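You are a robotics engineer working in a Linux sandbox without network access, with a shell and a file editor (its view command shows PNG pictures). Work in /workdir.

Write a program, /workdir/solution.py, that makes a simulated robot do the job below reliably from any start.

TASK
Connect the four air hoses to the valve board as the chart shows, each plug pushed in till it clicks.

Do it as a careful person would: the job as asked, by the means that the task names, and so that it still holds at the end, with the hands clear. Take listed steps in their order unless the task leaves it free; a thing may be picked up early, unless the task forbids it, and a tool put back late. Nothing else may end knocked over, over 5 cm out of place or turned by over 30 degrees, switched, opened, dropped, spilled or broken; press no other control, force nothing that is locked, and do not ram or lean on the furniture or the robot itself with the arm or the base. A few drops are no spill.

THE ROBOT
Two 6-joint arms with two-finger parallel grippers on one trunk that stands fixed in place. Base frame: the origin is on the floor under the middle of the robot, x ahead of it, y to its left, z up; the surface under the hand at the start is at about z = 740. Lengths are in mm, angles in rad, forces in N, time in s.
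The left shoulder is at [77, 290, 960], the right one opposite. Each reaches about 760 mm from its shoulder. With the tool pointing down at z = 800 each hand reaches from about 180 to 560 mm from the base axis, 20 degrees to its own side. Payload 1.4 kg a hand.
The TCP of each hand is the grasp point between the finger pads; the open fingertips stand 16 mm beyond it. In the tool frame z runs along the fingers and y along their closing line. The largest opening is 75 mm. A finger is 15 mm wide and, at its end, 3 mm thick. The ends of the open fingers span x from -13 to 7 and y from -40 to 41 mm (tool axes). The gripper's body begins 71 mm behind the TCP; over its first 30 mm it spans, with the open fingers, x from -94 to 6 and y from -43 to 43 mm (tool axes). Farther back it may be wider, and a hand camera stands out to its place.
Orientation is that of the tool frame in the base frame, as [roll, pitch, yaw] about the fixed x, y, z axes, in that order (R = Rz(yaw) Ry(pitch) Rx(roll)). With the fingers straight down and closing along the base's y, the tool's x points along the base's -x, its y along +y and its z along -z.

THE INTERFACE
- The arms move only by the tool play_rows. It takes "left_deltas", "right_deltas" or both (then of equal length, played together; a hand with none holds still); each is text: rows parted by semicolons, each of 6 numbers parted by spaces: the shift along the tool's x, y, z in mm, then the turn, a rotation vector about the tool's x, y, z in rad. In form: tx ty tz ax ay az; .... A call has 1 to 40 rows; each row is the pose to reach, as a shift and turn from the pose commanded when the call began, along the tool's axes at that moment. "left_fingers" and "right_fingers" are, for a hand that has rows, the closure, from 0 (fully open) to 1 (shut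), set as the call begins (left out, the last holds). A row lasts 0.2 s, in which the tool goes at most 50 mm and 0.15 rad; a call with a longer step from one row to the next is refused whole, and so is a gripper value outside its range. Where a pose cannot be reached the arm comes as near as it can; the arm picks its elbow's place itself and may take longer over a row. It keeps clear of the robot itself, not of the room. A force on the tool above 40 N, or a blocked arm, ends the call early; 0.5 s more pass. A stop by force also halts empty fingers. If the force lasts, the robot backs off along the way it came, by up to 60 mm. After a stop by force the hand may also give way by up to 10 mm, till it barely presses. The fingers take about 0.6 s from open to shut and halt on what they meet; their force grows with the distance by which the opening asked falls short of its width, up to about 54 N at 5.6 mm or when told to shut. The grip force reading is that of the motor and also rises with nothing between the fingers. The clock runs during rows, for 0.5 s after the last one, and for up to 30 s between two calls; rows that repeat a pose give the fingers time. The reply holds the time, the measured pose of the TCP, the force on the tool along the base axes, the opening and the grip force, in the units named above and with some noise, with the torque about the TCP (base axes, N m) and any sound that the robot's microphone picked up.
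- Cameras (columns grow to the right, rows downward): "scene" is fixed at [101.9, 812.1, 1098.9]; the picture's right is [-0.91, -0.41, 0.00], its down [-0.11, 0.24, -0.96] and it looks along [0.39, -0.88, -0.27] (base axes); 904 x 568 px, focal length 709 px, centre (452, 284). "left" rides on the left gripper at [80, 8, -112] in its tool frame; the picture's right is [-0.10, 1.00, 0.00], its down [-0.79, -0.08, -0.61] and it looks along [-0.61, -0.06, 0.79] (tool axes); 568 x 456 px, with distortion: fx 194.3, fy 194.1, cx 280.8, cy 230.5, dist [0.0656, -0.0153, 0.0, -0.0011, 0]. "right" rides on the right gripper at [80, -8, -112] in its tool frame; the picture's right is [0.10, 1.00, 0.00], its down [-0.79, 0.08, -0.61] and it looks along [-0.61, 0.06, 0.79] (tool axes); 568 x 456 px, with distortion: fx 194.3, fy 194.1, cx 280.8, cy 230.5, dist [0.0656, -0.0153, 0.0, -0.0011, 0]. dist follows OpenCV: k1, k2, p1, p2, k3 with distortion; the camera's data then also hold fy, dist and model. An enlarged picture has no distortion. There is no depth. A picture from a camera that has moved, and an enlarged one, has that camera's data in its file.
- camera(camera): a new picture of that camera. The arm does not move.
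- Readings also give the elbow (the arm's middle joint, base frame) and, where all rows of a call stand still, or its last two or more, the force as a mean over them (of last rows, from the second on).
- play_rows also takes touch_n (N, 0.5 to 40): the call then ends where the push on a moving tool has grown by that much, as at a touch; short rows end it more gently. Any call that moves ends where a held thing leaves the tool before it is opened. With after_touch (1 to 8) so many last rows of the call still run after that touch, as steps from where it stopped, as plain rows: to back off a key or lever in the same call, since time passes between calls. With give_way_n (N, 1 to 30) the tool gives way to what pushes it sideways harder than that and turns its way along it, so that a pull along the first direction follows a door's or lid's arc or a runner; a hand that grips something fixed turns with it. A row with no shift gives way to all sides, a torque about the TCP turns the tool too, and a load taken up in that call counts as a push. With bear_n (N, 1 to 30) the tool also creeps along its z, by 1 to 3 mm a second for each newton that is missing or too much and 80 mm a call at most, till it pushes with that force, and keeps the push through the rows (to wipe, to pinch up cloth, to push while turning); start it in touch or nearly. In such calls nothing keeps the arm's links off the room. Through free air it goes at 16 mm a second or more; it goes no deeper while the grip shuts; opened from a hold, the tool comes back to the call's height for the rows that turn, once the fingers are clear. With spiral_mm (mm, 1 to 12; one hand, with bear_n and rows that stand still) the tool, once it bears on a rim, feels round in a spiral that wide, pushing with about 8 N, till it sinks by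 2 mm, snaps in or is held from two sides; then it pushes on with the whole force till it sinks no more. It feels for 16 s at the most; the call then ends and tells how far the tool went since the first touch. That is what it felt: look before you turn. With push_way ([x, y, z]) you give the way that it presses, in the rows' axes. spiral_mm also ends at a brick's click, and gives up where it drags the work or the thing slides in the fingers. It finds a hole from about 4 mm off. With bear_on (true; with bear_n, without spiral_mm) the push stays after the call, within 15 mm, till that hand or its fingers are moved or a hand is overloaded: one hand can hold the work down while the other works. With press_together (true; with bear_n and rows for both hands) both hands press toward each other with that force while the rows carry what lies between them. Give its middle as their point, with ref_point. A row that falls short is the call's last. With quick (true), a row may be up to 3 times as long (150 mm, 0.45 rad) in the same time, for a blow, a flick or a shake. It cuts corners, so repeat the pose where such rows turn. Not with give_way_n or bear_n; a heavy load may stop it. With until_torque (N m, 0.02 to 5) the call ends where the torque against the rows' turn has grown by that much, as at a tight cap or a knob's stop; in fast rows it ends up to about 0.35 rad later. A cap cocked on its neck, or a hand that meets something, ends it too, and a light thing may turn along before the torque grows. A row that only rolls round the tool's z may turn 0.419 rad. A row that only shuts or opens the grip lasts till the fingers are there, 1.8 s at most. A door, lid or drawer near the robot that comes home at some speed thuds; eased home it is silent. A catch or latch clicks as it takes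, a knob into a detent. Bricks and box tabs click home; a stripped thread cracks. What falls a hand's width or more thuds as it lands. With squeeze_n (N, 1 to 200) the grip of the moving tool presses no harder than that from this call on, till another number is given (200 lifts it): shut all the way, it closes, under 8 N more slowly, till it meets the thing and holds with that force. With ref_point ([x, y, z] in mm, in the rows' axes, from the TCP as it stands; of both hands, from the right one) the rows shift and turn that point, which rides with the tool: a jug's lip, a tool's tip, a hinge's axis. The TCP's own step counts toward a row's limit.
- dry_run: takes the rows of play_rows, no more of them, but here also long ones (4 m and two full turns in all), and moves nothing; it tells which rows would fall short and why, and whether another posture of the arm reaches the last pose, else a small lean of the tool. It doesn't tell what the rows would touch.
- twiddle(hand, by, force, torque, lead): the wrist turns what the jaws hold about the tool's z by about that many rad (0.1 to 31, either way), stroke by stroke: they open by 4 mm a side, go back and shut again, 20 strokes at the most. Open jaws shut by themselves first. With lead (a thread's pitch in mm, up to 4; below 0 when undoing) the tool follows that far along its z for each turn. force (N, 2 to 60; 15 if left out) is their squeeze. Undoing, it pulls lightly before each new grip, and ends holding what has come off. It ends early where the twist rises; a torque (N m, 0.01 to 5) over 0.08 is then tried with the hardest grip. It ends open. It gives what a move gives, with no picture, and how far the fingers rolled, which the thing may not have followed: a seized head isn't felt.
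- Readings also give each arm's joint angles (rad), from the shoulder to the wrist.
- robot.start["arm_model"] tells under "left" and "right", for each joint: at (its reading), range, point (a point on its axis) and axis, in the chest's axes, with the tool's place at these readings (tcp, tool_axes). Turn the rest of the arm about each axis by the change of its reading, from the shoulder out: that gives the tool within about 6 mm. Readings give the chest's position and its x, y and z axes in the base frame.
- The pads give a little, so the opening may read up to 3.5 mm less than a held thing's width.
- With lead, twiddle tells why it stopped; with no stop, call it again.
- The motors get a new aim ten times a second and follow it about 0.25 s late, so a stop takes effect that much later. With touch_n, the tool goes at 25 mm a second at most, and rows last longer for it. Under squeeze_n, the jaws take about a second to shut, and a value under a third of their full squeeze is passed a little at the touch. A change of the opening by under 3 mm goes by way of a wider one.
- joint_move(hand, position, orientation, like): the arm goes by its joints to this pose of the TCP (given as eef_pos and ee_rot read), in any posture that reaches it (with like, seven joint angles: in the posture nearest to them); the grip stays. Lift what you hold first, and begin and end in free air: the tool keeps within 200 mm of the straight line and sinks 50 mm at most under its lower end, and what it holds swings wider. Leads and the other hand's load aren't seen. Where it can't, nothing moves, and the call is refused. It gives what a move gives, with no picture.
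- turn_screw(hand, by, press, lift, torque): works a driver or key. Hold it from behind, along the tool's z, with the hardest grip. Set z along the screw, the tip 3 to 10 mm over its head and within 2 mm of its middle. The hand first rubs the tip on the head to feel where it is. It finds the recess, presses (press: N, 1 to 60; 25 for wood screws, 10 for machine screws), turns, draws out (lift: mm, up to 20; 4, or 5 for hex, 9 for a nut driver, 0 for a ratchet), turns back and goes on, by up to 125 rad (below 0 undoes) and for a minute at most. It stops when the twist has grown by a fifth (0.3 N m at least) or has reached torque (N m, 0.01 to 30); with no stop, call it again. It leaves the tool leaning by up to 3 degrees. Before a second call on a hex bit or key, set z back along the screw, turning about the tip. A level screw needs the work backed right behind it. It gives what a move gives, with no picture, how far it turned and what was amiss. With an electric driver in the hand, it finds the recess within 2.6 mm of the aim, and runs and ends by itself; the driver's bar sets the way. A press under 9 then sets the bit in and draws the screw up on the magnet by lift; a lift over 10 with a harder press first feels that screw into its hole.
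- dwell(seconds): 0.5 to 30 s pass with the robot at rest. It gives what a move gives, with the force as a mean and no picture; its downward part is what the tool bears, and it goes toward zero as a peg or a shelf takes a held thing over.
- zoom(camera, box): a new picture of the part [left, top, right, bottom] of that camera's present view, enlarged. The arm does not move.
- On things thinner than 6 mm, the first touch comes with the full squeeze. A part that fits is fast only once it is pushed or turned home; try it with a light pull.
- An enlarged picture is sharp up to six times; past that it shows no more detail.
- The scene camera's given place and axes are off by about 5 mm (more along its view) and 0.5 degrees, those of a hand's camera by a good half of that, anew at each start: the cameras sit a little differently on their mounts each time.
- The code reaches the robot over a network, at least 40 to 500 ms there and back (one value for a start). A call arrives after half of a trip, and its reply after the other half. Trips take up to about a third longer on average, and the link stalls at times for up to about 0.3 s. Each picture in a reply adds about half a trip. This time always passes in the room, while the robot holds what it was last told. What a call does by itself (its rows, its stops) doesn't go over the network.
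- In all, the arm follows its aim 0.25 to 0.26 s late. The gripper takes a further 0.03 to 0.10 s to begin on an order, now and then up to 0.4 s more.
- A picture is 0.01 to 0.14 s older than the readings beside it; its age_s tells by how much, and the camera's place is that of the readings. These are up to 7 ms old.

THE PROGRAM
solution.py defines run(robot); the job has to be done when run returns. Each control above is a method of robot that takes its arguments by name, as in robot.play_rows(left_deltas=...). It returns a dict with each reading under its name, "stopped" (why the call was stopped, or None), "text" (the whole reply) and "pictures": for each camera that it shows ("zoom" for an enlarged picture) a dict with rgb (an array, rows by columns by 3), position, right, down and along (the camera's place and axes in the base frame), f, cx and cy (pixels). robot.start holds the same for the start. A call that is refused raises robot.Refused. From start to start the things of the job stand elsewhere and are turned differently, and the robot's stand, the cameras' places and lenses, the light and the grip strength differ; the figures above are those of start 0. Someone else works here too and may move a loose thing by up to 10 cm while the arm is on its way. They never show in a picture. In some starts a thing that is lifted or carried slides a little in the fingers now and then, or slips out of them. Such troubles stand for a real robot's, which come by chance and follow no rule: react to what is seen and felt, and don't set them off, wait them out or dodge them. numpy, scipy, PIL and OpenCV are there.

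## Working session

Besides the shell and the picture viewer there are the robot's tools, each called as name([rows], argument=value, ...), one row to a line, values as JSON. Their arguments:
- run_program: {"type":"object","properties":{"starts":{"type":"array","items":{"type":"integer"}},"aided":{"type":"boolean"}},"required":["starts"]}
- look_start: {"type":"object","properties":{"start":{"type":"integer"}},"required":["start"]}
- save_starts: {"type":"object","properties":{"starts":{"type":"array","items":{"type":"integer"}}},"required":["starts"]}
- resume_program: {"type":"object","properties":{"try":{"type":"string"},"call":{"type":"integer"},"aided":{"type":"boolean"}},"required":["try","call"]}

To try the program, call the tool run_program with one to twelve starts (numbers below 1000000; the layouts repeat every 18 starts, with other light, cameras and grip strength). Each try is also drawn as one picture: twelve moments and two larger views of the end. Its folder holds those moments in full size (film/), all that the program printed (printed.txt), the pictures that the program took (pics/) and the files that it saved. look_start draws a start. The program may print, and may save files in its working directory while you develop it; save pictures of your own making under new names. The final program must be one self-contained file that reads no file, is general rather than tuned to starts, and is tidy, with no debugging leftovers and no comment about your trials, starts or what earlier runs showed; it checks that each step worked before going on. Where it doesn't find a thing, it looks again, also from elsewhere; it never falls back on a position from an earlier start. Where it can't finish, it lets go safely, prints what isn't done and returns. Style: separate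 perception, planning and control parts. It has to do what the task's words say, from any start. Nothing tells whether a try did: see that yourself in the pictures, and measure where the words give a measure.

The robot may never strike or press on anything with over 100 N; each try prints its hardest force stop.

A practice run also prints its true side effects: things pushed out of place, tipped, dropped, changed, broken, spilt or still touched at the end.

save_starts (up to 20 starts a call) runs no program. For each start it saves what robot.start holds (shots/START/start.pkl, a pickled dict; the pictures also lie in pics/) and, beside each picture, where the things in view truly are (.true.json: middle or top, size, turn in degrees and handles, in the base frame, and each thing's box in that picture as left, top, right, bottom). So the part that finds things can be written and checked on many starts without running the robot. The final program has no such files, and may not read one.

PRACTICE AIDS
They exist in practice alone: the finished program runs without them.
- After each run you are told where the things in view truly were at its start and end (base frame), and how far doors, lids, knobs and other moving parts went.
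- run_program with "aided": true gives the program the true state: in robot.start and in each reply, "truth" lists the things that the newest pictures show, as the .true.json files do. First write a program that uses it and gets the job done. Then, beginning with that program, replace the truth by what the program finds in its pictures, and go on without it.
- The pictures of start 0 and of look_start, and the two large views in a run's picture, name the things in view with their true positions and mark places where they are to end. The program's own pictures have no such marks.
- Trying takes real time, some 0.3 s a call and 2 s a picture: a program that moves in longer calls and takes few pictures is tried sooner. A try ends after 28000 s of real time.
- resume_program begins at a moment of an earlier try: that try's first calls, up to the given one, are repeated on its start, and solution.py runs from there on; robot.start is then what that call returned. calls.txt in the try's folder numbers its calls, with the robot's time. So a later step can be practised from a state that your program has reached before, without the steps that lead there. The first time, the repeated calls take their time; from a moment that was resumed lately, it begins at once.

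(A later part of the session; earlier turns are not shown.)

run_program(starts=[209,210,211,212,213,214,215,216,217])

```text
start 209: the program ran to its end; ended at 1315 s after 628 calls; force stops 0; side effects: none; picture: runs/033_start209/film.png
truly, at the start (base frame, mm): blue air hose middle [405.0, -130.0, 745.0]; blue hose plug middle [371.0, 47.0, 747.0], turned -66.0 degrees; blue hose plug middle [438.0, -307.0, 747.0], turned 66.0 degrees; red air hose middle [295.0, 10.0, 743.0]; red hose plug middle [288.0, 191.0, 747.0], turned 94.0 degrees; red hose plug middle [302.0, -170.0, 747.0], turned 75.0 degrees; yellow air hose middle [339.0, 72.0, 743.0]; yellow hose plug middle [349.0, 253.0, 747.0], turned 77.0 degrees; yellow hose plug middle [330.0, -108.0, 747.0], turned 76.0 degrees; green air hose middle [398.0, -48.0, 743.0]; green hose plug middle [438.0, 128.0, 747.0], turned 25.0 degrees; green hose plug middle [359.0, -223.0, 747.0], turned 67.0 degrees; blue handle middle [311.0, -395.0, 757.0], turned 84.0 degrees; yellow handle middle [347.0, -395.0, 757.0], turned 84.0 degrees; black handle middle [383.0, -395.0, 757.0], turned 84.0 degrees; handle board middle [383.0, -395.0, 745.0], turned -90.0 degrees
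truly, at the end (base frame, mm): blue air hose middle [370.0, 55.0, 766.0]; blue hose plug middle [467.0, 94.0, 786.0], turned -80.0 degrees; blue hose plug middle [466.0, 25.0, 786.0], turned 159.0 degrees; red air hose middle [409.0, 24.0, 790.0]; red hose plug middle [466.0, 145.0, 786.0], turned -88.0 degrees; red hose plug middle [466.0, -25.0, 786.0], turned -91.0 degrees; yellow air hose middle [408.0, -127.0, 784.0]; yellow hose plug middle [466.0, -246.0, 786.0], turned -90.0 degrees; yellow hose plug middle [466.0, -75.0, 786.0], turned 120.0 degrees; green air hose middle [375.0, -148.0, 762.0]; green hose plug middle [466.0, -125.0, 786.0], turned -90.0 degrees; green hose plug middle [466.0, -194.0, 786.0], turned -90.0 degrees; blue handle middle [311.0, -395.0, 757.0], turned 84.0 degrees; yellow handle middle [347.0, -395.0, 757.0], turned 84.0 degrees; black handle middle [383.0, -395.0, 757.0], turned 84.0 degrees; handle board middle [383.0, -395.0, 745.0], turned -90.0 degrees
truly, parts that move: air supply valve turns from 0 (shut) to 90 (open) degrees: 90 at the start, 90 to 90 on the way, 90 at the end
Chart: C1 red, C2 blue, 1A blue, 1B red, 2A yellow, 2B green, L1 green, L2 yellow
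The blue hose has been moved to make the job easier.
The blue hose has been moved to make the job easier.
The green hose has clicked into L1.
The green hose has clicked into 2B.
The red hose has been moved to make the job easier.
The blue hose has been moved to make the job easier.
The blue hose has been moved to make the job easier.
The blue hose has been moved to make the job easier.
The blue hose has been moved to make the job easier.
The blue hose has been moved to make the job easier.
The yellow hose has been moved to make the job easier.
The blue hose has clicked into 1A.
The blue hose has clicked into C2.
The red hose has been moved to make the job easier.
The red hose has been moved to make the job easier.
The red hose has clicked into C1.
The red hose has clicked into 1B.
The yellow hose has clicked into 2A.
The yellow hose has clicked into L2.
All four hoses are connected.

start 210: the program ran to its end; ended at 1242 s after 570 calls; force stops 0; side effects: none; picture: runs/033_start210/film.png
truly, at the start (base frame, mm): blue air hose middle [404.0, -3.0, 743.0]; blue hose plug middle [407.0, 177.0, 747.0], turned 80.0 degrees; blue hose plug middle [401.0, -184.0, 747.0], turned 78.0 degrees; red air hose middle [292.0, 86.0, 743.0]; red hose plug middle [281.0, 266.0, 747.0], turned 95.0 degrees; red hose plug middle [303.0, -94.0, 747.0], turned 77.0 degrees; yellow air hose middle [365.0, 79.0, 743.0]; yellow hose plug middle [386.0, 259.0, 747.0], turned 74.0 degrees; yellow hose plug middle [344.0, -100.0, 747.0], turned 72.0 degrees; green air hose middle [436.0, 89.0, 743.0]; green hose plug middle [445.0, 270.0, 747.0], turned 73.0 degrees; green hose plug middle [426.0, -91.0, 747.0], turned 85.0 degrees; blue handle middle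 [311.0, -295.0, 757.0], turned 84.0 degrees; yellow handle middle [347.0, -295.0, 757.0], turned 84.0 degrees; black handle middle [383.0, -295.0, 757.0], turned 84.0 degrees; handle board middle [383.0, -295.0, 745.0], turned -90.0 degrees
truly, at the end (base frame, mm): blue air hose middle [372.0, 150.0, 764.0]; blue hose plug middle [467.0, 194.0, 786.0], turned -67.0 degrees; blue hose plug middle [466.0, 125.0, 786.0], turned 95.0 degrees; red air hose middle [377.0, 157.0, 771.0]; red hose plug middle [467.0, 246.0, 786.0], turned 12.0 degrees; red hose plug middle [466.0, 75.0, 786.0], turned 167.0 degrees; yellow air hose middle [379.0, -69.0, 772.0]; yellow hose plug middle [466.0, -146.0, 786.0], turned 97.0 degrees; yellow hose plug middle [466.0, 25.0, 786.0], turned -154.0 degrees; green air hose middle [371.0, -53.0, 763.0]; green hose plug middle [466.0, -25.0, 786.0], turned 31.0 degrees; green hose plug middle [466.0, -94.0, 786.0], turned 105.0 degrees; blue handle middle [311.0, -295.0, 757.0], turned 84.0 degrees; yellow handle middle [347.0, -295.0, 757.0], turned 84.0 degrees; black handle middle [383.0, -295.0, 757.0], turned 84.0 degrees; handle board middle [383.0, -295.0, 745.0], turned -90.0 degrees
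truly, parts that move: air supply valve turns from 0 (shut) to 90 (open) degrees: 90 at the start, 90 to 90 on the way, 90 at the end
Chart: C1 red, C2 blue, 1A blue, 1B red, 2A yellow, 2B green, L1 green, L2 yellow
The green hose has clicked into L1.
The yellow hose has been moved to make the job easier.
The red hose has been moved to make the job easier.
The blue hose has been moved to make the job easier.
The yellow hose has been moved to make the job easier.
The blue hose has been moved to make the job easier.
The green hose has clicked into 2B.
Setback: the fingers have no proper hold on the blue hose.
The blue hose has been moved to make the job easier.
The blue hose has been moved to make the job easier.
The yellow hose has been moved to make the job easier.
The blue hose has clicked into 1A.
The blue hose has clicked into C2.
The yellow hose has clicked into 2A.
The yellow hose has clicked into L2.
The red hose has been moved to make the job easier.
The red hose has clicked into 1B.
The red hose has clicked into C1.
All four hoses are connected.

start 211: the program ran to its end; ended at 841 s after 416 calls; force stops 0; side effects: none; picture: runs/033_start211/film.png
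truly, at the start (base frame, mm): blue air hose middle [382.0, 83.0, 743.0]; blue hose plug middle [362.0, 262.0, 747.0], turned 88.0 degrees; blue hose plug middle [402.0, -97.0, 747.0], turned 86.0 degrees; red air hose middle [299.0, -24.0, 743.0]; red hose plug middle [289.0, 157.0, 747.0], turned 95.0 degrees; red hose plug middle [310.0, -204.0, 747.0], turned 76.0 degrees; yellow air hose middle [309.0, 77.0, 743.0]; yellow hose plug middle [293.0, 256.0, 747.0], turned 85.0 degrees; yellow hose plug middle [325.0, -103.0, 747.0], turned 84.0 degrees; green air hose middle [432.0, -14.0, 743.0]; green hose plug middle [430.0, 166.0, 747.0], turned 76.0 degrees; green hose plug middle [434.0, -195.0, 747.0], turned 89.0 degrees; blue handle middle [311.0, -345.0, 757.0], turned 84.0 degrees; yellow handle middle [347.0, -345.0, 757.0], turned 84.0 degrees; black handle middle [383.0, -345.0, 757.0], turned 84.0 degrees; handle board middle [383.0, -345.0, 745.0], turned -90.0 degrees
truly, at the end (base frame, mm): blue air hose middle [371.0, 105.0, 764.0]; blue hose plug middle [467.0, 144.0, 786.0], turned -80.0 degrees; blue hose plug middle [466.0, 75.0, 786.0], turned 125.0 degrees; red air hose middle [377.0, 107.0, 769.0]; red hose plug middle [467.0, 196.0, 786.0], turned -80.0 degrees; red hose plug middle [466.0, 25.0, 786.0], turned 133.0 degrees; yellow air hose middle [379.0, -119.0, 771.0]; yellow hose plug middle [466.0, -196.0, 786.0], turned -90.0 degrees; yellow hose plug middle [466.0, -25.0, 786.0], turned 97.0 degrees; green air hose middle [371.0, -118.0, 763.0]; green hose plug middle [466.0, -75.0, 786.0], turned -106.0 degrees; green hose plug middle [466.0, -144.0, 786.0], turned 93.0 degrees; blue handle middle [311.0, -345.0, 757.0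], turned 84.0 degrees; yellow handle middle [347.0, -345.0, 757.0], turned 84.0 degrees; black handle middle [383.0, -345.0, 757.0], turned 84.0 degrees; handle board middle [383.0, -345.0, 745.0], turned -90.0 degrees
truly, parts that move: air supply valve turns from 0 (shut) to 90 (open) degrees: 90 at the start, 90 to 90 on the way, 90 at the end
Chart: C1 red, C2 blue, 1A blue, 1B red, 2A yellow, 2B green, L1 green, L2 yellow
The green hose has clicked into L1.
The green hose has clicked into 2B.
The blue hose has been moved to make the job easier.
The red hose has been moved to make the job easier.
The blue hose has clicked into 1A.
The blue hose has clicked into C2.
The yellow hose has been moved to make the job easier.
The yellow hose has clicked into 2A.
The yellow hose has clicked into L2.
The red hose has been moved to make the job easier.
The red hose has clicked into 1B.
The red hose has clicked into C1.
All four hoses are connected.

start 212: the program ran to its end; ended at 1920 s after 782 calls; force stops 1, the hardest at 42 N; side effects: none; picture: runs/033_start212/film.png
truly, at the start (base frame, mm): blue air hose middle [391.0, -79.0, 743.0]; blue hose plug middle [368.0, 101.0, 747.0], turned 107.0 degrees; blue hose plug middle [418.0, -257.0, 747.0], turned 91.0 degrees; red air hose middle [363.0, -81.0, 744.0]; red hose plug middle [442.0, 74.0, 747.0], turned -124.0 degrees; red hose plug middle [360.0, -256.0, 747.0], turned 105.0 degrees; yellow air hose middle [304.0, 62.0, 743.0]; yellow hose plug middle [280.0, 240.0, 747.0], turned 89.0 degrees; yellow hose plug middle [324.0, -118.0, 747.0], turned 80.0 degrees; green air hose middle [388.0, 42.0, 743.0]; green hose plug middle [359.0, 221.0, 747.0], turned 86.0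 degrees; green hose plug middle [416.0, -136.0, 747.0], turned 90.0 degrees; blue handle middle [311.0, -345.0, 757.0], turned 84.0 degrees; yellow handle middle [347.0, -345.0, 757.0], turned 84.0 degrees; black handle middle [383.0, -345.0, 757.0], turned 84.0 degrees; handle board middle [383.0, -345.0, 745.0], turned -90.0 degrees
truly, at the end (base frame, mm): blue air hose middle [417.0, 92.0, 772.0]; blue hose plug middle [466.0, 144.0, 786.0], turned -83.0 degrees; blue hose plug middle [467.0, 75.0, 786.0], turned 85.0 degrees; red air hose middle [418.0, 68.0, 781.0]; red hose plug middle [466.0, 25.0, 786.0], turned 90.0 degrees; red hose plug middle [466.0, 195.0, 786.0], turned 94.0 degrees; yellow air hose middle [379.0, -106.0, 781.0]; yellow hose plug middle [466.0, -25.0, 786.0], turned -92.0 degrees; yellow hose plug middle [466.0, -196.0, 786.0], turned -92.0 degrees; green air hose middle [408.0, -54.0, 777.0]; green hose plug middle [466.0, -75.0, 786.0], turned -92.0 degrees; green hose plug middle [466.0, -144.0, 786.0], turned -117.0 degrees; blue handle middle [311.0, -345.0, 757.0], turned 84.0 degrees; yellow handle middle [347.0, -345.0, 757.0], turned 84.0 degrees; black handle middle [383.0, -345.0, 757.0], turned 84.0 degrees; handle board middle [383.0, -345.0, 745.0], turned -90.0 degrees
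truly, parts that move: air supply valve turns from 0 (shut) to 90 (open) degrees: 90 at the start, 90 to 90 on the way, 90 at the end
Chart: C1 red, C2 blue, 1A blue, 1B red, 2A yellow, 2B green, L1 green, L2 yellow
The red hose has been moved to make the job easier.
The red hose has been moved to make the job easier.
The green hose has clicked into L1.
The green hose has clicked into 2B.
The yellow hose has been moved to make the job easier.
The blue hose has been moved to make the job easier.
The red hose has been moved to make the job easier.
The red hose has been moved to make the job easier.
The blue hose has been moved to make the job easier.
The blue hose has been moved to make the job easier.
The blue hose has been moved to make the job easier.
The red hose has been moved to make the job easier.
The red hose has been moved to make the job easier.
The blue hose has been moved to make the job easier.
The blue hose has clicked into C2.
The red hose has been moved to make the job easier.
The red hose has been moved to make the job easier.
The yellow hose has been moved to make the job easier.
The yellow hose has clicked into L2.
The yellow hose has been moved to make the job easier.
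The yellow hose has clicked into 2A.
The red hose has clicked into 1B.
The red hose has clicked into C1.
Setback: the blue plug's way to 1A is barred.
The yellow plug had come loose in L2 and has been pushed again.
The blue hose has been moved to make the job easier.
The blue hose has clicked into 1A.
All four hoses are connected.

start 213: the program ran to its end; ended at 1306 s after 648 calls; force stops 0; side effects: none; picture: runs/033_start213/film.png
truly, at the start (base frame, mm): blue air hose middle [397.0, -55.0, 745.0]; blue hose plug middle [379.0, 122.0, 747.0], turned 126.0 degrees; blue hose plug middle [409.0, -233.0, 747.0], turned 144.0 degrees; red air hose middle [303.0, -13.0, 743.0]; red hose plug middle [302.0, 167.0, 747.0], turned 92.0 degrees; red hose plug middle [305.0, -194.0, 747.0], turned 74.0 degrees; yellow air hose middle [355.0, 48.0, 743.0]; yellow hose plug middle [346.0, 229.0, 747.0], turned 83.0 degrees; yellow hose plug middle [365.0, -132.0, 747.0], turned 82.0 degrees; green air hose middle [402.0, 46.0, 744.0]; green hose plug middle [390.0, 224.0, 747.0], turned 148.0 degrees; green hose plug middle [406.0, -133.0, 747.0], turned 90.0 degrees; blue handle middle [311.0, -345.0, 757.0], turned 84.0 degrees; yellow handle middle [347.0, -345.0, 757.0], turned 84.0 degrees; black handle middle [383.0, -345.0, 757.0], turned 84.0 degrees; red handle middle [419.0, -345.0, 757.0], turned 84.0 degrees
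truly, at the end (base frame, mm): blue air hose middle [369.0, 108.0, 767.0]; blue hose plug middle [466.0, 144.0, 786.0], turned -90.0 degrees; blue hose plug middle [466.0, 75.0, 786.0], turned -89.0 degrees; red air hose middle [375.0, 106.0, 775.0]; red hose plug middle [466.0, 196.0, 786.0], turned -89.0 degrees; red hose plug middle [466.0, 25.0, 786.0], turned 136.0 degrees; yellow air hose middle [391.0, -130.0, 771.0]; yellow hose plug middle [466.0, -196.0, 786.0], turned -90.0 degrees; yellow hose plug middle [466.0, -25.0, 786.0], turned 92.0 degrees; green air hose middle [379.0, -90.0, 761.0]; green hose plug middle [466.0, -75.0, 786.0], turned -75.0 degrees; green hose plug middle [466.0, -144.0, 786.0], turned 108.0 degrees; blue handle middle [311.0, -345.0, 757.0], turned 84.0 degrees; yellow handle middle [347.0, -345.0, 757.0], turned 84.0 degrees; black handle middle [383.0, -345.0, 757.0], turned 84.0 degrees; handle board middle [383.0, -345.0, 745.0], turned -90.0 degrees
truly, parts that move: air supply valve turns from 0 (shut) to 90 (open) degrees: 90 at the start, 90 to 90 on the way, 90 at the end
Chart: C1 red, C2 blue, 1A blue, 1B red, 2A yellow, 2B green, L1 green, L2 yellow
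The blue hose has been moved to make the job easier.
The blue hose has been moved to make the job easier.
The yellow hose has been moved to make the job easier.
The blue hose has been moved to make the job easier.
The green hose has clicked into L1.
The red hose has been moved to make the job easier.
The blue hose has been moved to make the job easier.
The blue hose has been moved to make the job easier.
Setback: the blue hose slipped out.
The blue hose has been moved to make the job easier.
The blue hose has been moved to make the job easier.
The yellow hose has been moved to make the job easier.
The green hose has clicked into 2B.
The blue hose has clicked into C2.
The blue hose has been moved to make the job easier.
The blue hose has clicked into 1A.
The yellow hose has been moved to make the job easier.
The yellow hose has clicked into 2A.
The yellow hose has clicked into L2.
The red hose has been moved to make the job easier.
The red hose has clicked into 1B.
The red hose has clicked into C1.
All four hoses are connected.

start 214: the program ran to its end; ended at 1032 s after 495 calls; force stops 0; side effects: none; picture: runs/033_start214/film.png
truly, at the start (base frame, mm): blue air hose middle [406.0, -115.0, 744.0]; blue hose plug middle [408.0, 66.0, 747.0], turned -81.0 degrees; blue hose plug middle [406.0, -295.0, 747.0], turned 91.0 degrees; red air hose middle [289.0, -53.0, 743.0]; red hose plug middle [256.0, 123.0, 747.0], turned 107.0 degrees; red hose plug middle [293.0, -233.0, 747.0], turned 64.0 degrees; yellow air hose middle [318.0, 44.0, 743.0]; yellow hose plug middle [286.0, 220.0, 747.0], turned 99.0 degrees; yellow hose plug middle [345.0, -134.0, 747.0], turned 89.0 degrees; green air hose middle [416.0, 30.0, 743.0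]; green hose plug middle [419.0, 210.0, 747.0], turned 68.0 degrees; green hose plug middle [414.0, -151.0, 747.0], turned 26.0 degrees; blue handle middle [311.0, -395.0, 757.0], turned 84.0 degrees; yellow handle middle [347.0, -395.0, 757.0], turned 84.0 degrees; black handle middle [383.0, -395.0, 757.0], turned 84.0 degrees; handle board middle [383.0, -395.0, 745.0], turned -90.0 degrees
truly, at the end (base frame, mm): blue air hose middle [370.0, 55.0, 765.0]; blue hose plug middle [466.0, 94.0, 786.0], turned -90.0 degrees; blue hose plug middle [466.0, 25.0, 786.0], turned -91.0 degrees; red air hose middle [377.0, 58.0, 771.0]; red hose plug middle [467.0, 146.0, 786.0], turned 89.0 degrees; red hose plug middle [466.0, -25.0, 786.0], turned 132.0 degrees; yellow air hose middle [380.0, -172.0, 774.0]; yellow hose plug middle [466.0, -246.0, 786.0], turned -49.0 degrees; yellow hose plug middle [466.0, -75.0, 786.0], turned 93.0 degrees; green air hose middle [369.0, -161.0, 765.0]; green hose plug middle [466.0, -125.0, 786.0], turned -90.0 degrees; green hose plug middle [466.0, -194.0, 786.0], turned -91.0 degrees; blue handle middle [311.0, -395.0, 757.0], turned 84.0 degrees; yellow handle middle [347.0, -395.0, 757.0], turned 84.0 degrees; black handle middle [383.0, -395.0, 757.0], turned 84.0 degrees; handle board middle [383.0, -395.0, 745.0], turned -90.0 degrees
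truly, parts that move: air supply valve turns from 0 (shut) to 90 (open) degrees: 90 at the start, 90 to 90 on the way, 90 at the end
Chart: C1 red, C2 blue, 1A blue, 1B red, 2A yellow, 2B green, L1 green, L2 yellow
The red hose has been moved to make the job easier.
The blue hose has been moved to make the job easier.
The green hose has clicked into L1.
The green hose has clicked into 2B.
The blue hose has been moved to make the job easier.
The red hose has been moved to make the job easier.
The red hose has been moved to make the job easier.
The blue hose has clicked into 1A.
The blue hose has clicked into C2.
The yellow hose has been moved to make the job easier.
The yellow hose has clicked into 2A.
The yellow hose has clicked into L2.
The red hose has been moved to make the job easier.
The red hose has clicked into 1B.
The red hose has clicked into C1.
All four hoses are connected.

start 215: the program ran to its end; ended at 943 s after 466 calls; force stops 0; side effects: none; picture: runs/033_start215/film.png
truly, at the start (base frame, mm): blue air hose middle [389.0, -23.0, 743.0]; blue hose plug middle [403.0, 157.0, 747.0], turned 80.0 degrees; blue hose plug middle [374.0, -204.0, 747.0], turned 82.0 degrees; red air hose middle [316.0, 149.0, 743.0]; red hose plug middle [318.0, 329.0, 747.0], turned 91.0 degrees; red hose plug middle [314.0, -32.0, 747.0], turned 72.0 degrees; yellow air hose middle [380.0, 81.0, 743.0]; yellow hose plug middle [397.0, 261.0, 747.0], turned 82.0 degrees; yellow hose plug middle [361.0, -99.0, 747.0], turned 76.0 degrees; green air hose middle [429.0, 55.0, 743.0]; green hose plug middle [433.0, 236.0, 747.0], turned 75.0 degrees; green hose plug middle [425.0, -125.0, 747.0], turned 87.0 degrees; blue handle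 middle [311.0, -295.0, 757.0], turned 84.0 degrees; yellow handle middle [347.0, -295.0, 757.0], turned 84.0 degrees; black handle middle [383.0, -295.0, 757.0], turned 84.0 degrees; handle board middle [383.0, -295.0, 745.0], turned -90.0 degrees
truly, at the end (base frame, mm): blue air hose middle [371.0, 155.0, 765.0]; blue hose plug middle [466.0, 194.0, 786.0], turned -61.0 degrees; blue hose plug middle [466.0, 125.0, 786.0], turned -93.0 degrees; red air hose middle [377.0, 157.0, 771.0]; red hose plug middle [467.0, 246.0, 786.0], turned -88.0 degrees; red hose plug middle [466.0, 75.0, 786.0], turned 152.0 degrees; yellow air hose middle [379.0, -69.0, 773.0]; yellow hose plug middle [466.0, -146.0, 786.0], turned 90.0 degrees; yellow hose plug middle [466.0, 25.0, 786.0], turned 124.0 degrees; green air hose middle [370.0, -62.0, 764.0]; green hose plug middle [466.0, -25.0, 786.0], turned -89.0 degrees; green hose plug middle [466.0, -94.0, 786.0], turned 101.0 degrees; blue handle middle [311.0, -295.0, 757.0], turned 84.0 degrees; yellow handle middle [347.0, -295.0, 757.0], turned 84.0 degrees; black handle middle [383.0, -295.0, 757.0], turned 84.0 degrees; handle board middle [383.0, -295.0, 745.0], turned -90.0 degrees
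truly, parts that move: air supply valve turns from 0 (shut) to 90 (open) degrees: 90 at the start, 90 to 90 on the way, 90 at the end
Chart: C1 red, C2 blue, 1A blue, 1B red, 2A yellow, 2B green, L1 green, L2 yellow
The green hose has clicked into L1.
The green hose has clicked into 2B.
The yellow hose has been moved to make the job easier.
The blue hose has been moved to make the job easier.
The blue hose has been moved to make the job easier.
The blue hose has been moved to make the job easier.
The blue hose has clicked into 1A.
The blue hose has clicked into C2.
The yellow hose has been moved to make the job easier.
The yellow hose has clicked into 2A.
The yellow hose has clicked into L2.
The red hose has been moved to make the job easier.
The red hose has clicked into C1.
The red hose has clicked into 1B.
All four hoses are connected.

start 216: the program ran to its end; ended at 1129 s after 520 calls; force stops 0; side effects: none; picture: runs/033_start216/film.png
truly, at the start (base frame, mm): blue air hose middle [399.0, -84.0, 743.0]; blue hose plug middle [392.0, 97.0, 747.0], turned 84.0 degrees; blue hose plug middle [406.0, -264.0, 747.0], turned 81.0 degrees; red air hose middle [318.0, -56.0, 743.0]; red hose plug middle [302.0, 124.0, 747.0], turned 97.0 degrees; red hose plug middle [335.0, -235.0, 747.0], turned 78.0 degrees; yellow air hose middle [353.0, 144.0, 743.0]; yellow hose plug middle [356.0, 325.0, 747.0], turned 79.0 degrees; yellow hose plug middle [350.0, -36.0, 747.0], turned 78.0 degrees; green air hose middle [425.0, 19.0, 743.0]; green hose plug middle [439.0, 199.0, 747.0], turned 71.0 degrees; green hose plug middle [410.0, -161.0, 747.0], turned 83.0 degrees; blue handle middle [311.0, -345.0, 757.0], turned 84.0 degrees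; yellow handle middle [347.0, -345.0, 757.0], turned 84.0 degrees; black handle middle [383.0, -345.0, 757.0], turned 84.0 degrees; red handle middle [419.0, -345.0, 757.0], turned 84.0 degrees
truly, at the end (base frame, mm): blue air hose middle [371.0, 103.0, 764.0]; blue hose plug middle [466.0, 144.0, 786.0], turned 90.0 degrees; blue hose plug middle [466.0, 75.0, 786.0], turned 125.0 degrees; red air hose middle [377.0, 104.0, 770.0]; red hose plug middle [467.0, 196.0, 786.0], turned -90.0 degrees; red hose plug middle [466.0, 25.0, 786.0], turned 144.0 degrees; yellow air hose middle [403.0, -137.0, 767.0]; yellow hose plug middle [466.0, -196.0, 786.0], turned 89.0 degrees; yellow hose plug middle [466.0, -25.0, 786.0], turned 91.0 degrees; green air hose middle [373.0, -100.0, 769.0]; green hose plug middle [466.0, -75.0, 786.0], turned -89.0 degrees; green hose plug middle [466.0, -144.0, 786.0], turned -90.0 degrees; blue handle middle [311.0, -345.0, 757.0], turned 84.0 degrees; yellow handle middle [347.0, -345.0, 757.0], turned 84.0 degrees; black handle middle [383.0, -345.0, 757.0], turned 84.0 degrees; handle board middle [383.0, -345.0, 745.0], turned -90.0 degrees
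truly, parts that move: air supply valve turns from 0 (shut) to 90 (open) degrees: 90 at the start, 90 to 90 on the way, 90 at the end
Chart: C1 red, C2 blue, 1A blue, 1B red, 2A yellow, 2B green, L1 green, L2 yellow
The blue hose has been moved to make the job easier.
The blue hose has been moved to make the job easier.
The green hose has clicked into L1.
The red hose has been moved to make the job easier.
The blue hose has been moved to make the job easier.
The green hose has clicked into 2B.
The blue hose has clicked into 1A.
The blue hose has clicked into C2.
The yellow hose has been moved to make the job easier.
The red hose has been moved to make the job easier.
The yellow hose has been moved to make the job easier.
The yellow hose has been moved to make the job easier.
The yellow hose has clicked into 2A.
The yellow hose has clicked into L2.
The red hose has clicked into 1B.
The red hose has clicked into C1.
All four hoses are connected.

start 217: the program ran to its end; ended at 1071 s after 500 calls; force stops 0; side effects: none; picture: runs/033_start217/film.png
truly, at the start (base frame, mm): blue air hose middle [386.0, -68.0, 743.0]; blue hose plug middle [394.0, 112.0, 747.0], turned 79.0 degrees; blue hose plug middle [379.0, -249.0, 747.0], turned 77.0 degrees; red air hose middle [299.0, -78.0, 743.0]; red hose plug middle [285.0, 102.0, 747.0], turned 96.0 degrees; red hose plug middle [314.0, -257.0, 747.0], turned 78.0 degrees; yellow air hose middle [312.0, 35.0, 743.0]; yellow hose plug middle [289.0, 214.0, 747.0], turned 88.0 degrees; yellow hose plug middle [335.0, -144.0, 747.0], turned 86.0 degrees; green air hose middle [429.0, -13.0, 743.0]; green hose plug middle [428.0, 167.0, 747.0], turned 76.0 degrees; green hose plug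 middle [430.0, -194.0, 747.0], turned 88.0 degrees; blue handle middle [311.0, -345.0, 757.0], turned 84.0 degrees; yellow handle middle [347.0, -345.0, 757.0], turned 84.0 degrees; black handle middle [383.0, -345.0, 757.0], turned 84.0 degrees; red handle middle [419.0, -345.0, 757.0], turned 84.0 degrees
truly, at the end (base frame, mm): blue air hose middle [371.0, 105.0, 765.0]; blue hose plug middle [467.0, 144.0, 786.0], turned 89.0 degrees; blue hose plug middle [467.0, 75.0, 786.0], turned -104.0 degrees; red air hose middle [377.0, 106.0, 770.0]; red hose plug middle [466.0, 196.0, 786.0], turned -78.0 degrees; red hose plug middle [466.0, 25.0, 786.0], turned -166.0 degrees; yellow air hose middle [386.0, -127.0, 774.0]; yellow hose plug middle [466.0, -196.0, 786.0], turned -89.0 degrees; yellow hose plug middle [466.0, -25.0, 786.0], turned 94.0 degrees; green air hose middle [370.0, -112.0, 763.0]; green hose plug middle [466.0, -75.0, 786.0], turned 100.0 degrees; green hose plug middle [466.0, -144.0, 786.0], turned 104.0 degrees; blue handle middle [311.0, -345.0, 757.0], turned 84.0 degrees; yellow handle middle [347.0, -345.0, 757.0], turned 84.0 degrees; black handle middle [383.0, -345.0, 757.0], turned 84.0 degrees; handle board middle [383.0, -345.0, 745.0], turned -90.0 degrees
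truly, parts that move: air supply valve turns from 0 (shut) to 90 (open) degrees: 90 at the start, 90 to 90 on the way, 90 at the end
Chart: C1 red, C2 blue, 1A blue, 1B red, 2A yellow, 2B green, L1 green, L2 yellow
The green hose has clicked into L1.
The green hose has clicked into 2B.
The blue hose has been moved to make the job easier.
The yellow hose has been moved to make the job easier.
The red hose has been moved to make the job easier.
The blue hose has clicked into 1A.
The blue hose has clicked into C2.
The yellow hose has been moved to make the job easier.
The yellow hose has clicked into 2A.
The yellow hose has clicked into L2.
The red hose has been moved to make the job easier.
The red hose has clicked into 1B.
The red hose has clicked into C1.
All four hoses are connected.
```

View /workdir/runs/033_start212/film.png

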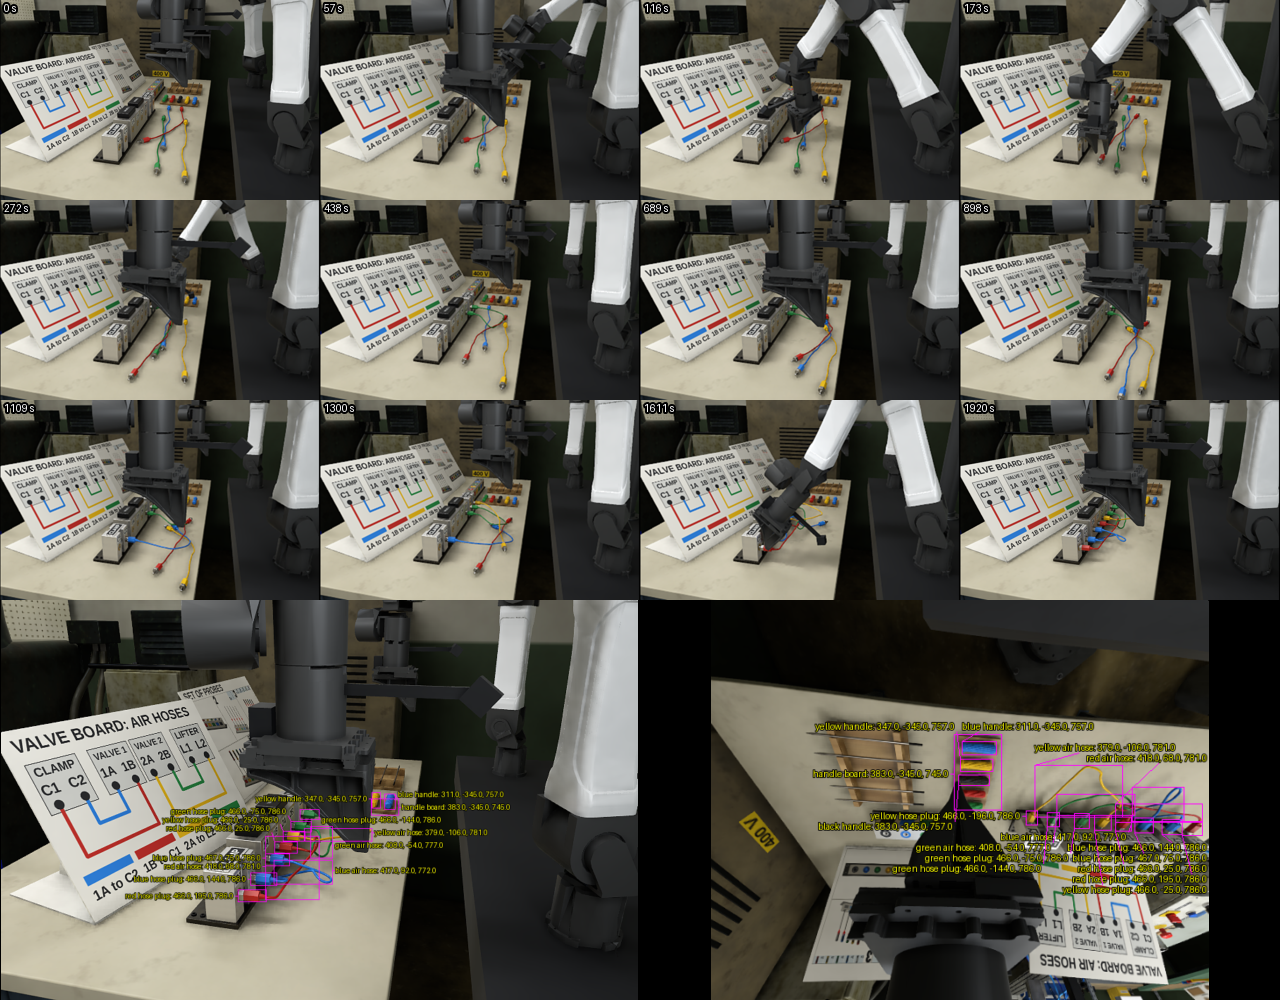

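```bash
cd /workdir; ls runs/033_start212 runs/033_start212/film; grep -n -i -E "force|stop" runs/033_start212/calls.txt | head -30; head -5 runs/033_start212/calls.txt | cut -c1-300
```

```text
runs/033_start212:
calls.txt
film
film.png
pics
printed.txt
solution.py

runs/033_start212/film:
00_0s.png
01_57s.png
02_116s.png
03_173s.png
04_272s.png
05_438s.png
06_689s.png
07_898s.png
08_1109s.png
09_1300s.png
10_1611s.png
11_1920s.png
1 1.0 s joint_move
2 3.7 s play_rows
3 4.8 s joint_move
4 8.0 s play_rows
5 11.5 s play_rows
```

View /workdir/runs/033_start212/film/11_1920s.png

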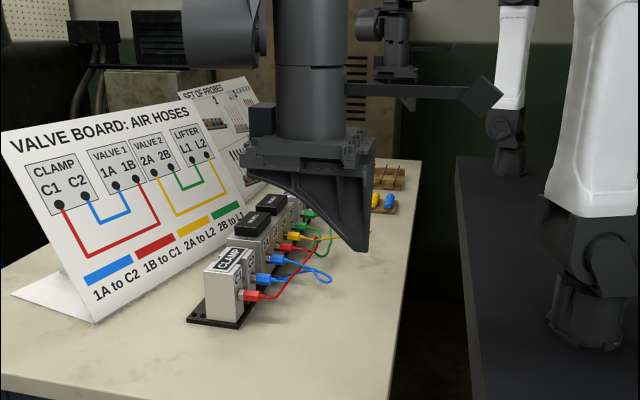

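View /workdir/runs/033_start213/film.png

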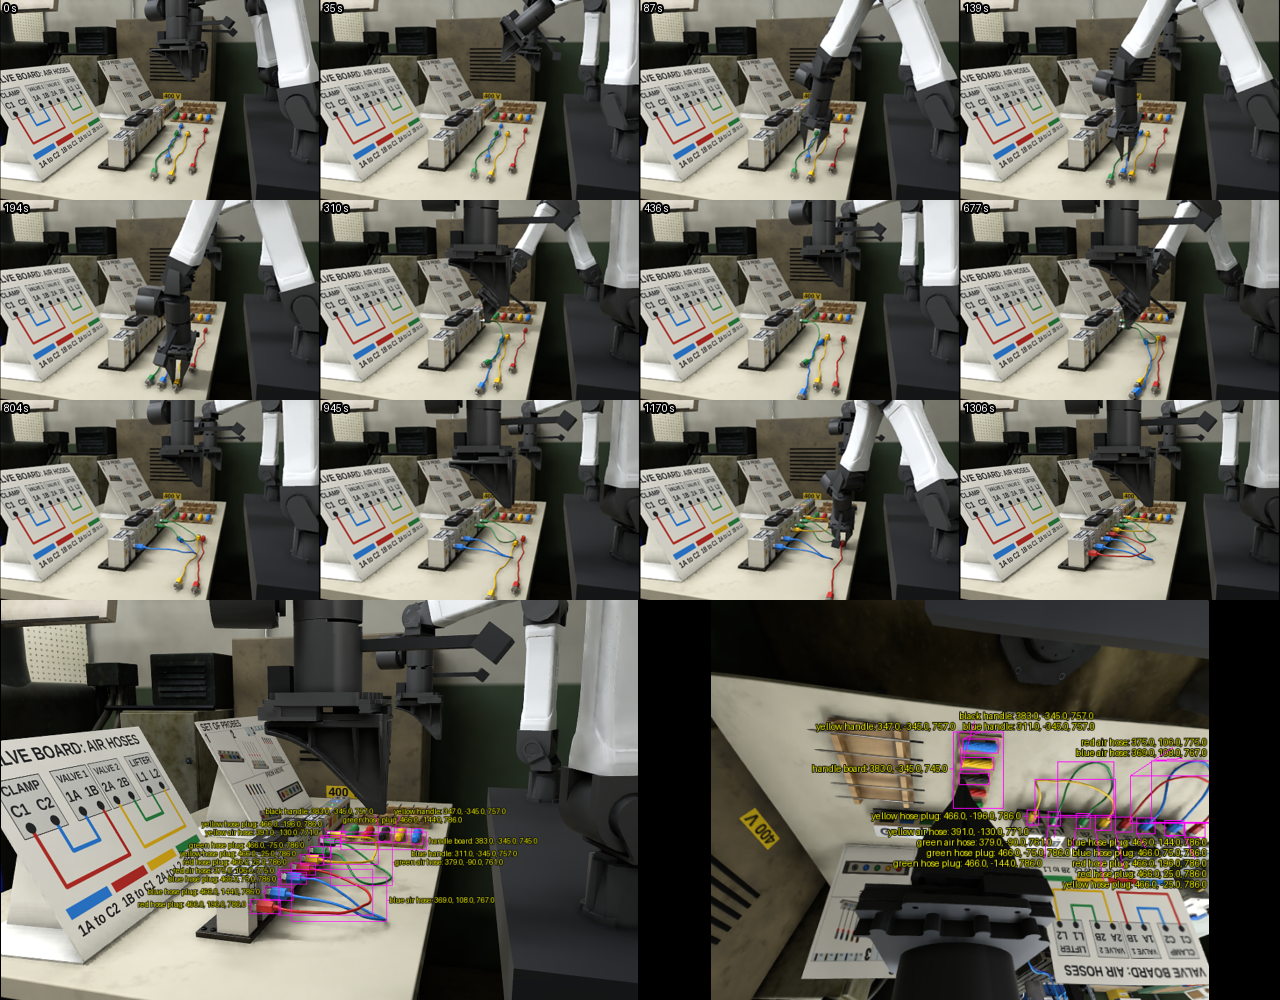

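```bash
cd /workdir; tail -12 runs/033_start212/calls.txt; for d in runs/032_* runs/033_*; do echo "== $d"; grep -v -E "has been moved|has clicked|^Chart" $d/printed.txt; done; md5sum solution.py runs/03[23]_*/solution.py | awk '{print $1}' | sort | uniq -c
```

```text
771 1895.2 s play_rows
772 1897.5 s play_rows
773 1899.9 s play_rows
774 1903.7 s play_rows
775 1906.4 s play_rows
776 1909.1 s play_rows
777 1909.5 s zoom
778 1910.2 s zoom
779 1910.9 s zoom
780 1911.5 s zoom
781 1917.1 s play_rows
782 1919.8 s play_rows
== runs/032_start200
All four hoses are connected.
== runs/032_start201
Setback: the fingers don't get down to the blue hose.
All four hoses are connected.
== runs/032_start202
All four hoses are connected.
== runs/032_start203
All four hoses are connected.
== runs/032_start204
Setback: the fingers don't get down to the green hose.
All four hoses are connected.
== runs/032_start205
All four hoses are connected.
== runs/032_start206
All four hoses are connected.
== runs/032_start207
Setback: the yellow plug slipped out.
All four hoses are connected.
== runs/032_start208
Setback: the fingers have no proper hold on the green hose.
Setback: the fingers have no proper hold on the green hose.
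The green plug had come loose in 2B and has been pushed again.
All four hoses are connected.
== runs/033_start209
All four hoses are connected.
== runs/033_start210
Setback: the fingers have no proper hold on the blue hose.
All four hoses are connected.
== runs/033_start211
All four hoses are connected.
== runs/033_start212
Setback: the blue plug's way to 1A is barred.
The yellow plug had come loose in L2 and has been pushed again.
All four hoses are connected.
== runs/033_start213
Setback: the blue hose slipped out.
All four hoses are connected.
== runs/033_start214
All four hoses are connected.
== runs/033_start215
All four hoses are connected.
== runs/033_start216
All four hoses are connected.
== runs/033_start217
All four hoses are connected.
     19 91b30424ae11ccb0b9716554764a9d49
```

```bash
cd /workdir; grep -n -E "^(import|from) " solution.py; echo ---; grep -n -i -E "truth|DBG|debug|open\(|imread|imwrite|pickle|np\.load|np\.save|\bTODO\b|layout|trial|start [0-9]|earlier run|practice" solution.py; echo ---; python -m py_compile solution.py && echo compiles; python -m pyflakes solution.py 2>&1 | head; sed -n 1,40p solution.py; grep -n -E "^# (=|-)|^# [A-Z]+" solution.py | head -40
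```

```text
6:import contextlib
7:import functools
8:import itertools
9:from dataclasses import dataclass, field, replace
11:import cv2
12:import numpy as np
13:from scipy import ndimage
14:from scipy.spatial import ConvexHull
15:from scipy.spatial.transform import Rotation
---
342:        trial = view.seen_from(guess.changed(step))
343:        errors = ((trial.pixels(points) - pixels) / noise).ravel()
346:        rays = trial.rays(edges[1])
347:        height = trial.camera.p[2] + rays[:, 2] * (edges[0][:, 0] - trial.camera.p[0]) / rays[:, 0]
---
compiles
python3.13: No module named pyflakes
"""Connect the four air hoses to the valve board as its chart shows.

Everything is worked out in the board's frame: the origin lies on the table under the middle of the row of
ports, x points into the board, y to the left and z up.  Lengths are in mm, angles in rad, forces in N.
"""
import contextlib
import functools
import itertools
from dataclasses import dataclass, field, replace

import cv2
import numpy as np
from scipy import ndimage
from scipy.spatial import ConvexHull
from scipy.spatial.transform import Rotation

# ======================================================================================================
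# The parts and the hand
# ======================================================================================================
HANDS = ("left", "right")
COLOURS = ("red", "yellow", "green", "blue")
BIT = {colour: 1 << index for index, colour in enumerate(COLOURS)}
TABLE_Z, TABLE_FRONT, TABLE_LEFT = 740.0, -227.0, 365.0

PORT_NAMES = ("C1", "C2", "1A", "1B", "2A", "2B", "L1", "L2")
PORT_Y = np.array([196.0, 144.0, 75.0, 25.0, -25.0, -75.0, -144.0, -196.0])
PORT_Z = 45.0
RING_RADII = (5.0, 9.9)
PLATE_FRONT, PLATE_TOP, PLATE_HALF = -4.0, 8.0, 216.0
BLOCK_TOP = 84.0
BLOCK_SPANS = ((-212.0, -180.0), (-160.0, -128.0), (-98.0, 98.0), (128.0, 160.0), (180.0, 212.0))

# The lettering over the ports: pen strokes of each sign, and for each port the two signs' left ends,
# their base line over the port and their size.
STROKES = {
    "1": ([(1.1, 10), (5, 12.2), (5, 1)], [(1, 1), (8.3, 1)]),
    "2": ([(1.4, 9.9), (2.5, 11.5), (4.9, 12.1), (7.1, 11.5), (8.1, 9.6), (7, 7.4), (2.5, 3.4), (1.2, 1), (8.4, 1)],),
    "A": ([(1.4, 1), (6.4, 12), (11.5, 1)], [(3.2, 4.1), (9.6, 4.1)]),
    "B": ([(8, 6.8), (10.6, 5.2), (10.7, 2.5), (8.2, 1), (1.3, 1), (1.3, 12), (7.8, 12), (10, 11), (10.1, 9), (8, 6.9),
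           (1.3, 6.8)],),
17:# ======================================================================================================
18:# The parts and the hand
19:# ======================================================================================================
33:# The lettering over the ports: pen strokes of each sign, and for each port the two signs' left ends,
49:# A plug along its own x, from the middle of its coloured body.
54:# A hose: from plug to plug when straight; from a port to the other plug when drawn out, and when it begins to
59:# The hand in the tool's frame.  A finger is a wedge, given at both ends by its reach along -x, its thickness and z.
67:# ======================================================================================================
68:# Geometry
69:# ======================================================================================================
149:# ======================================================================================================
150:# Perception: pictures
151:# ======================================================================================================
226:# ======================================================================================================
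227:# Perception: the camera's pose from the board
228:# ======================================================================================================
428:# ======================================================================================================
429:# Perception: plugs and hoses
430:# ======================================================================================================
825:# ======================================================================================================
826:# Perception: the chart
827:# ======================================================================================================
862:# ======================================================================================================
863:# The arm's model
864:# ======================================================================================================
1016:# ======================================================================================================
1017:# Planning: grips
1018:# ======================================================================================================
1117:# ======================================================================================================
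1118:# Planning: the next step
1119:# ======================================================================================================
1120:# Where a hose's left plug is laid while the hose waits and when its turn has come; the least y for its right plug then.
1123:# Costs: of a grip that pinches a second thing or puts a finger through a loop, of carrying a hose past a loop that
1468:# ======================================================================================================
1469:# Control: one arm
1470:# ======================================================================================================
1689:# ======================================================================================================
1690:# Control: a plug into its port
1691:# ======================================================================================================
1693:# The pin is rubbed down and up over the face to find the mouth: between these heights, and along one line after the
```

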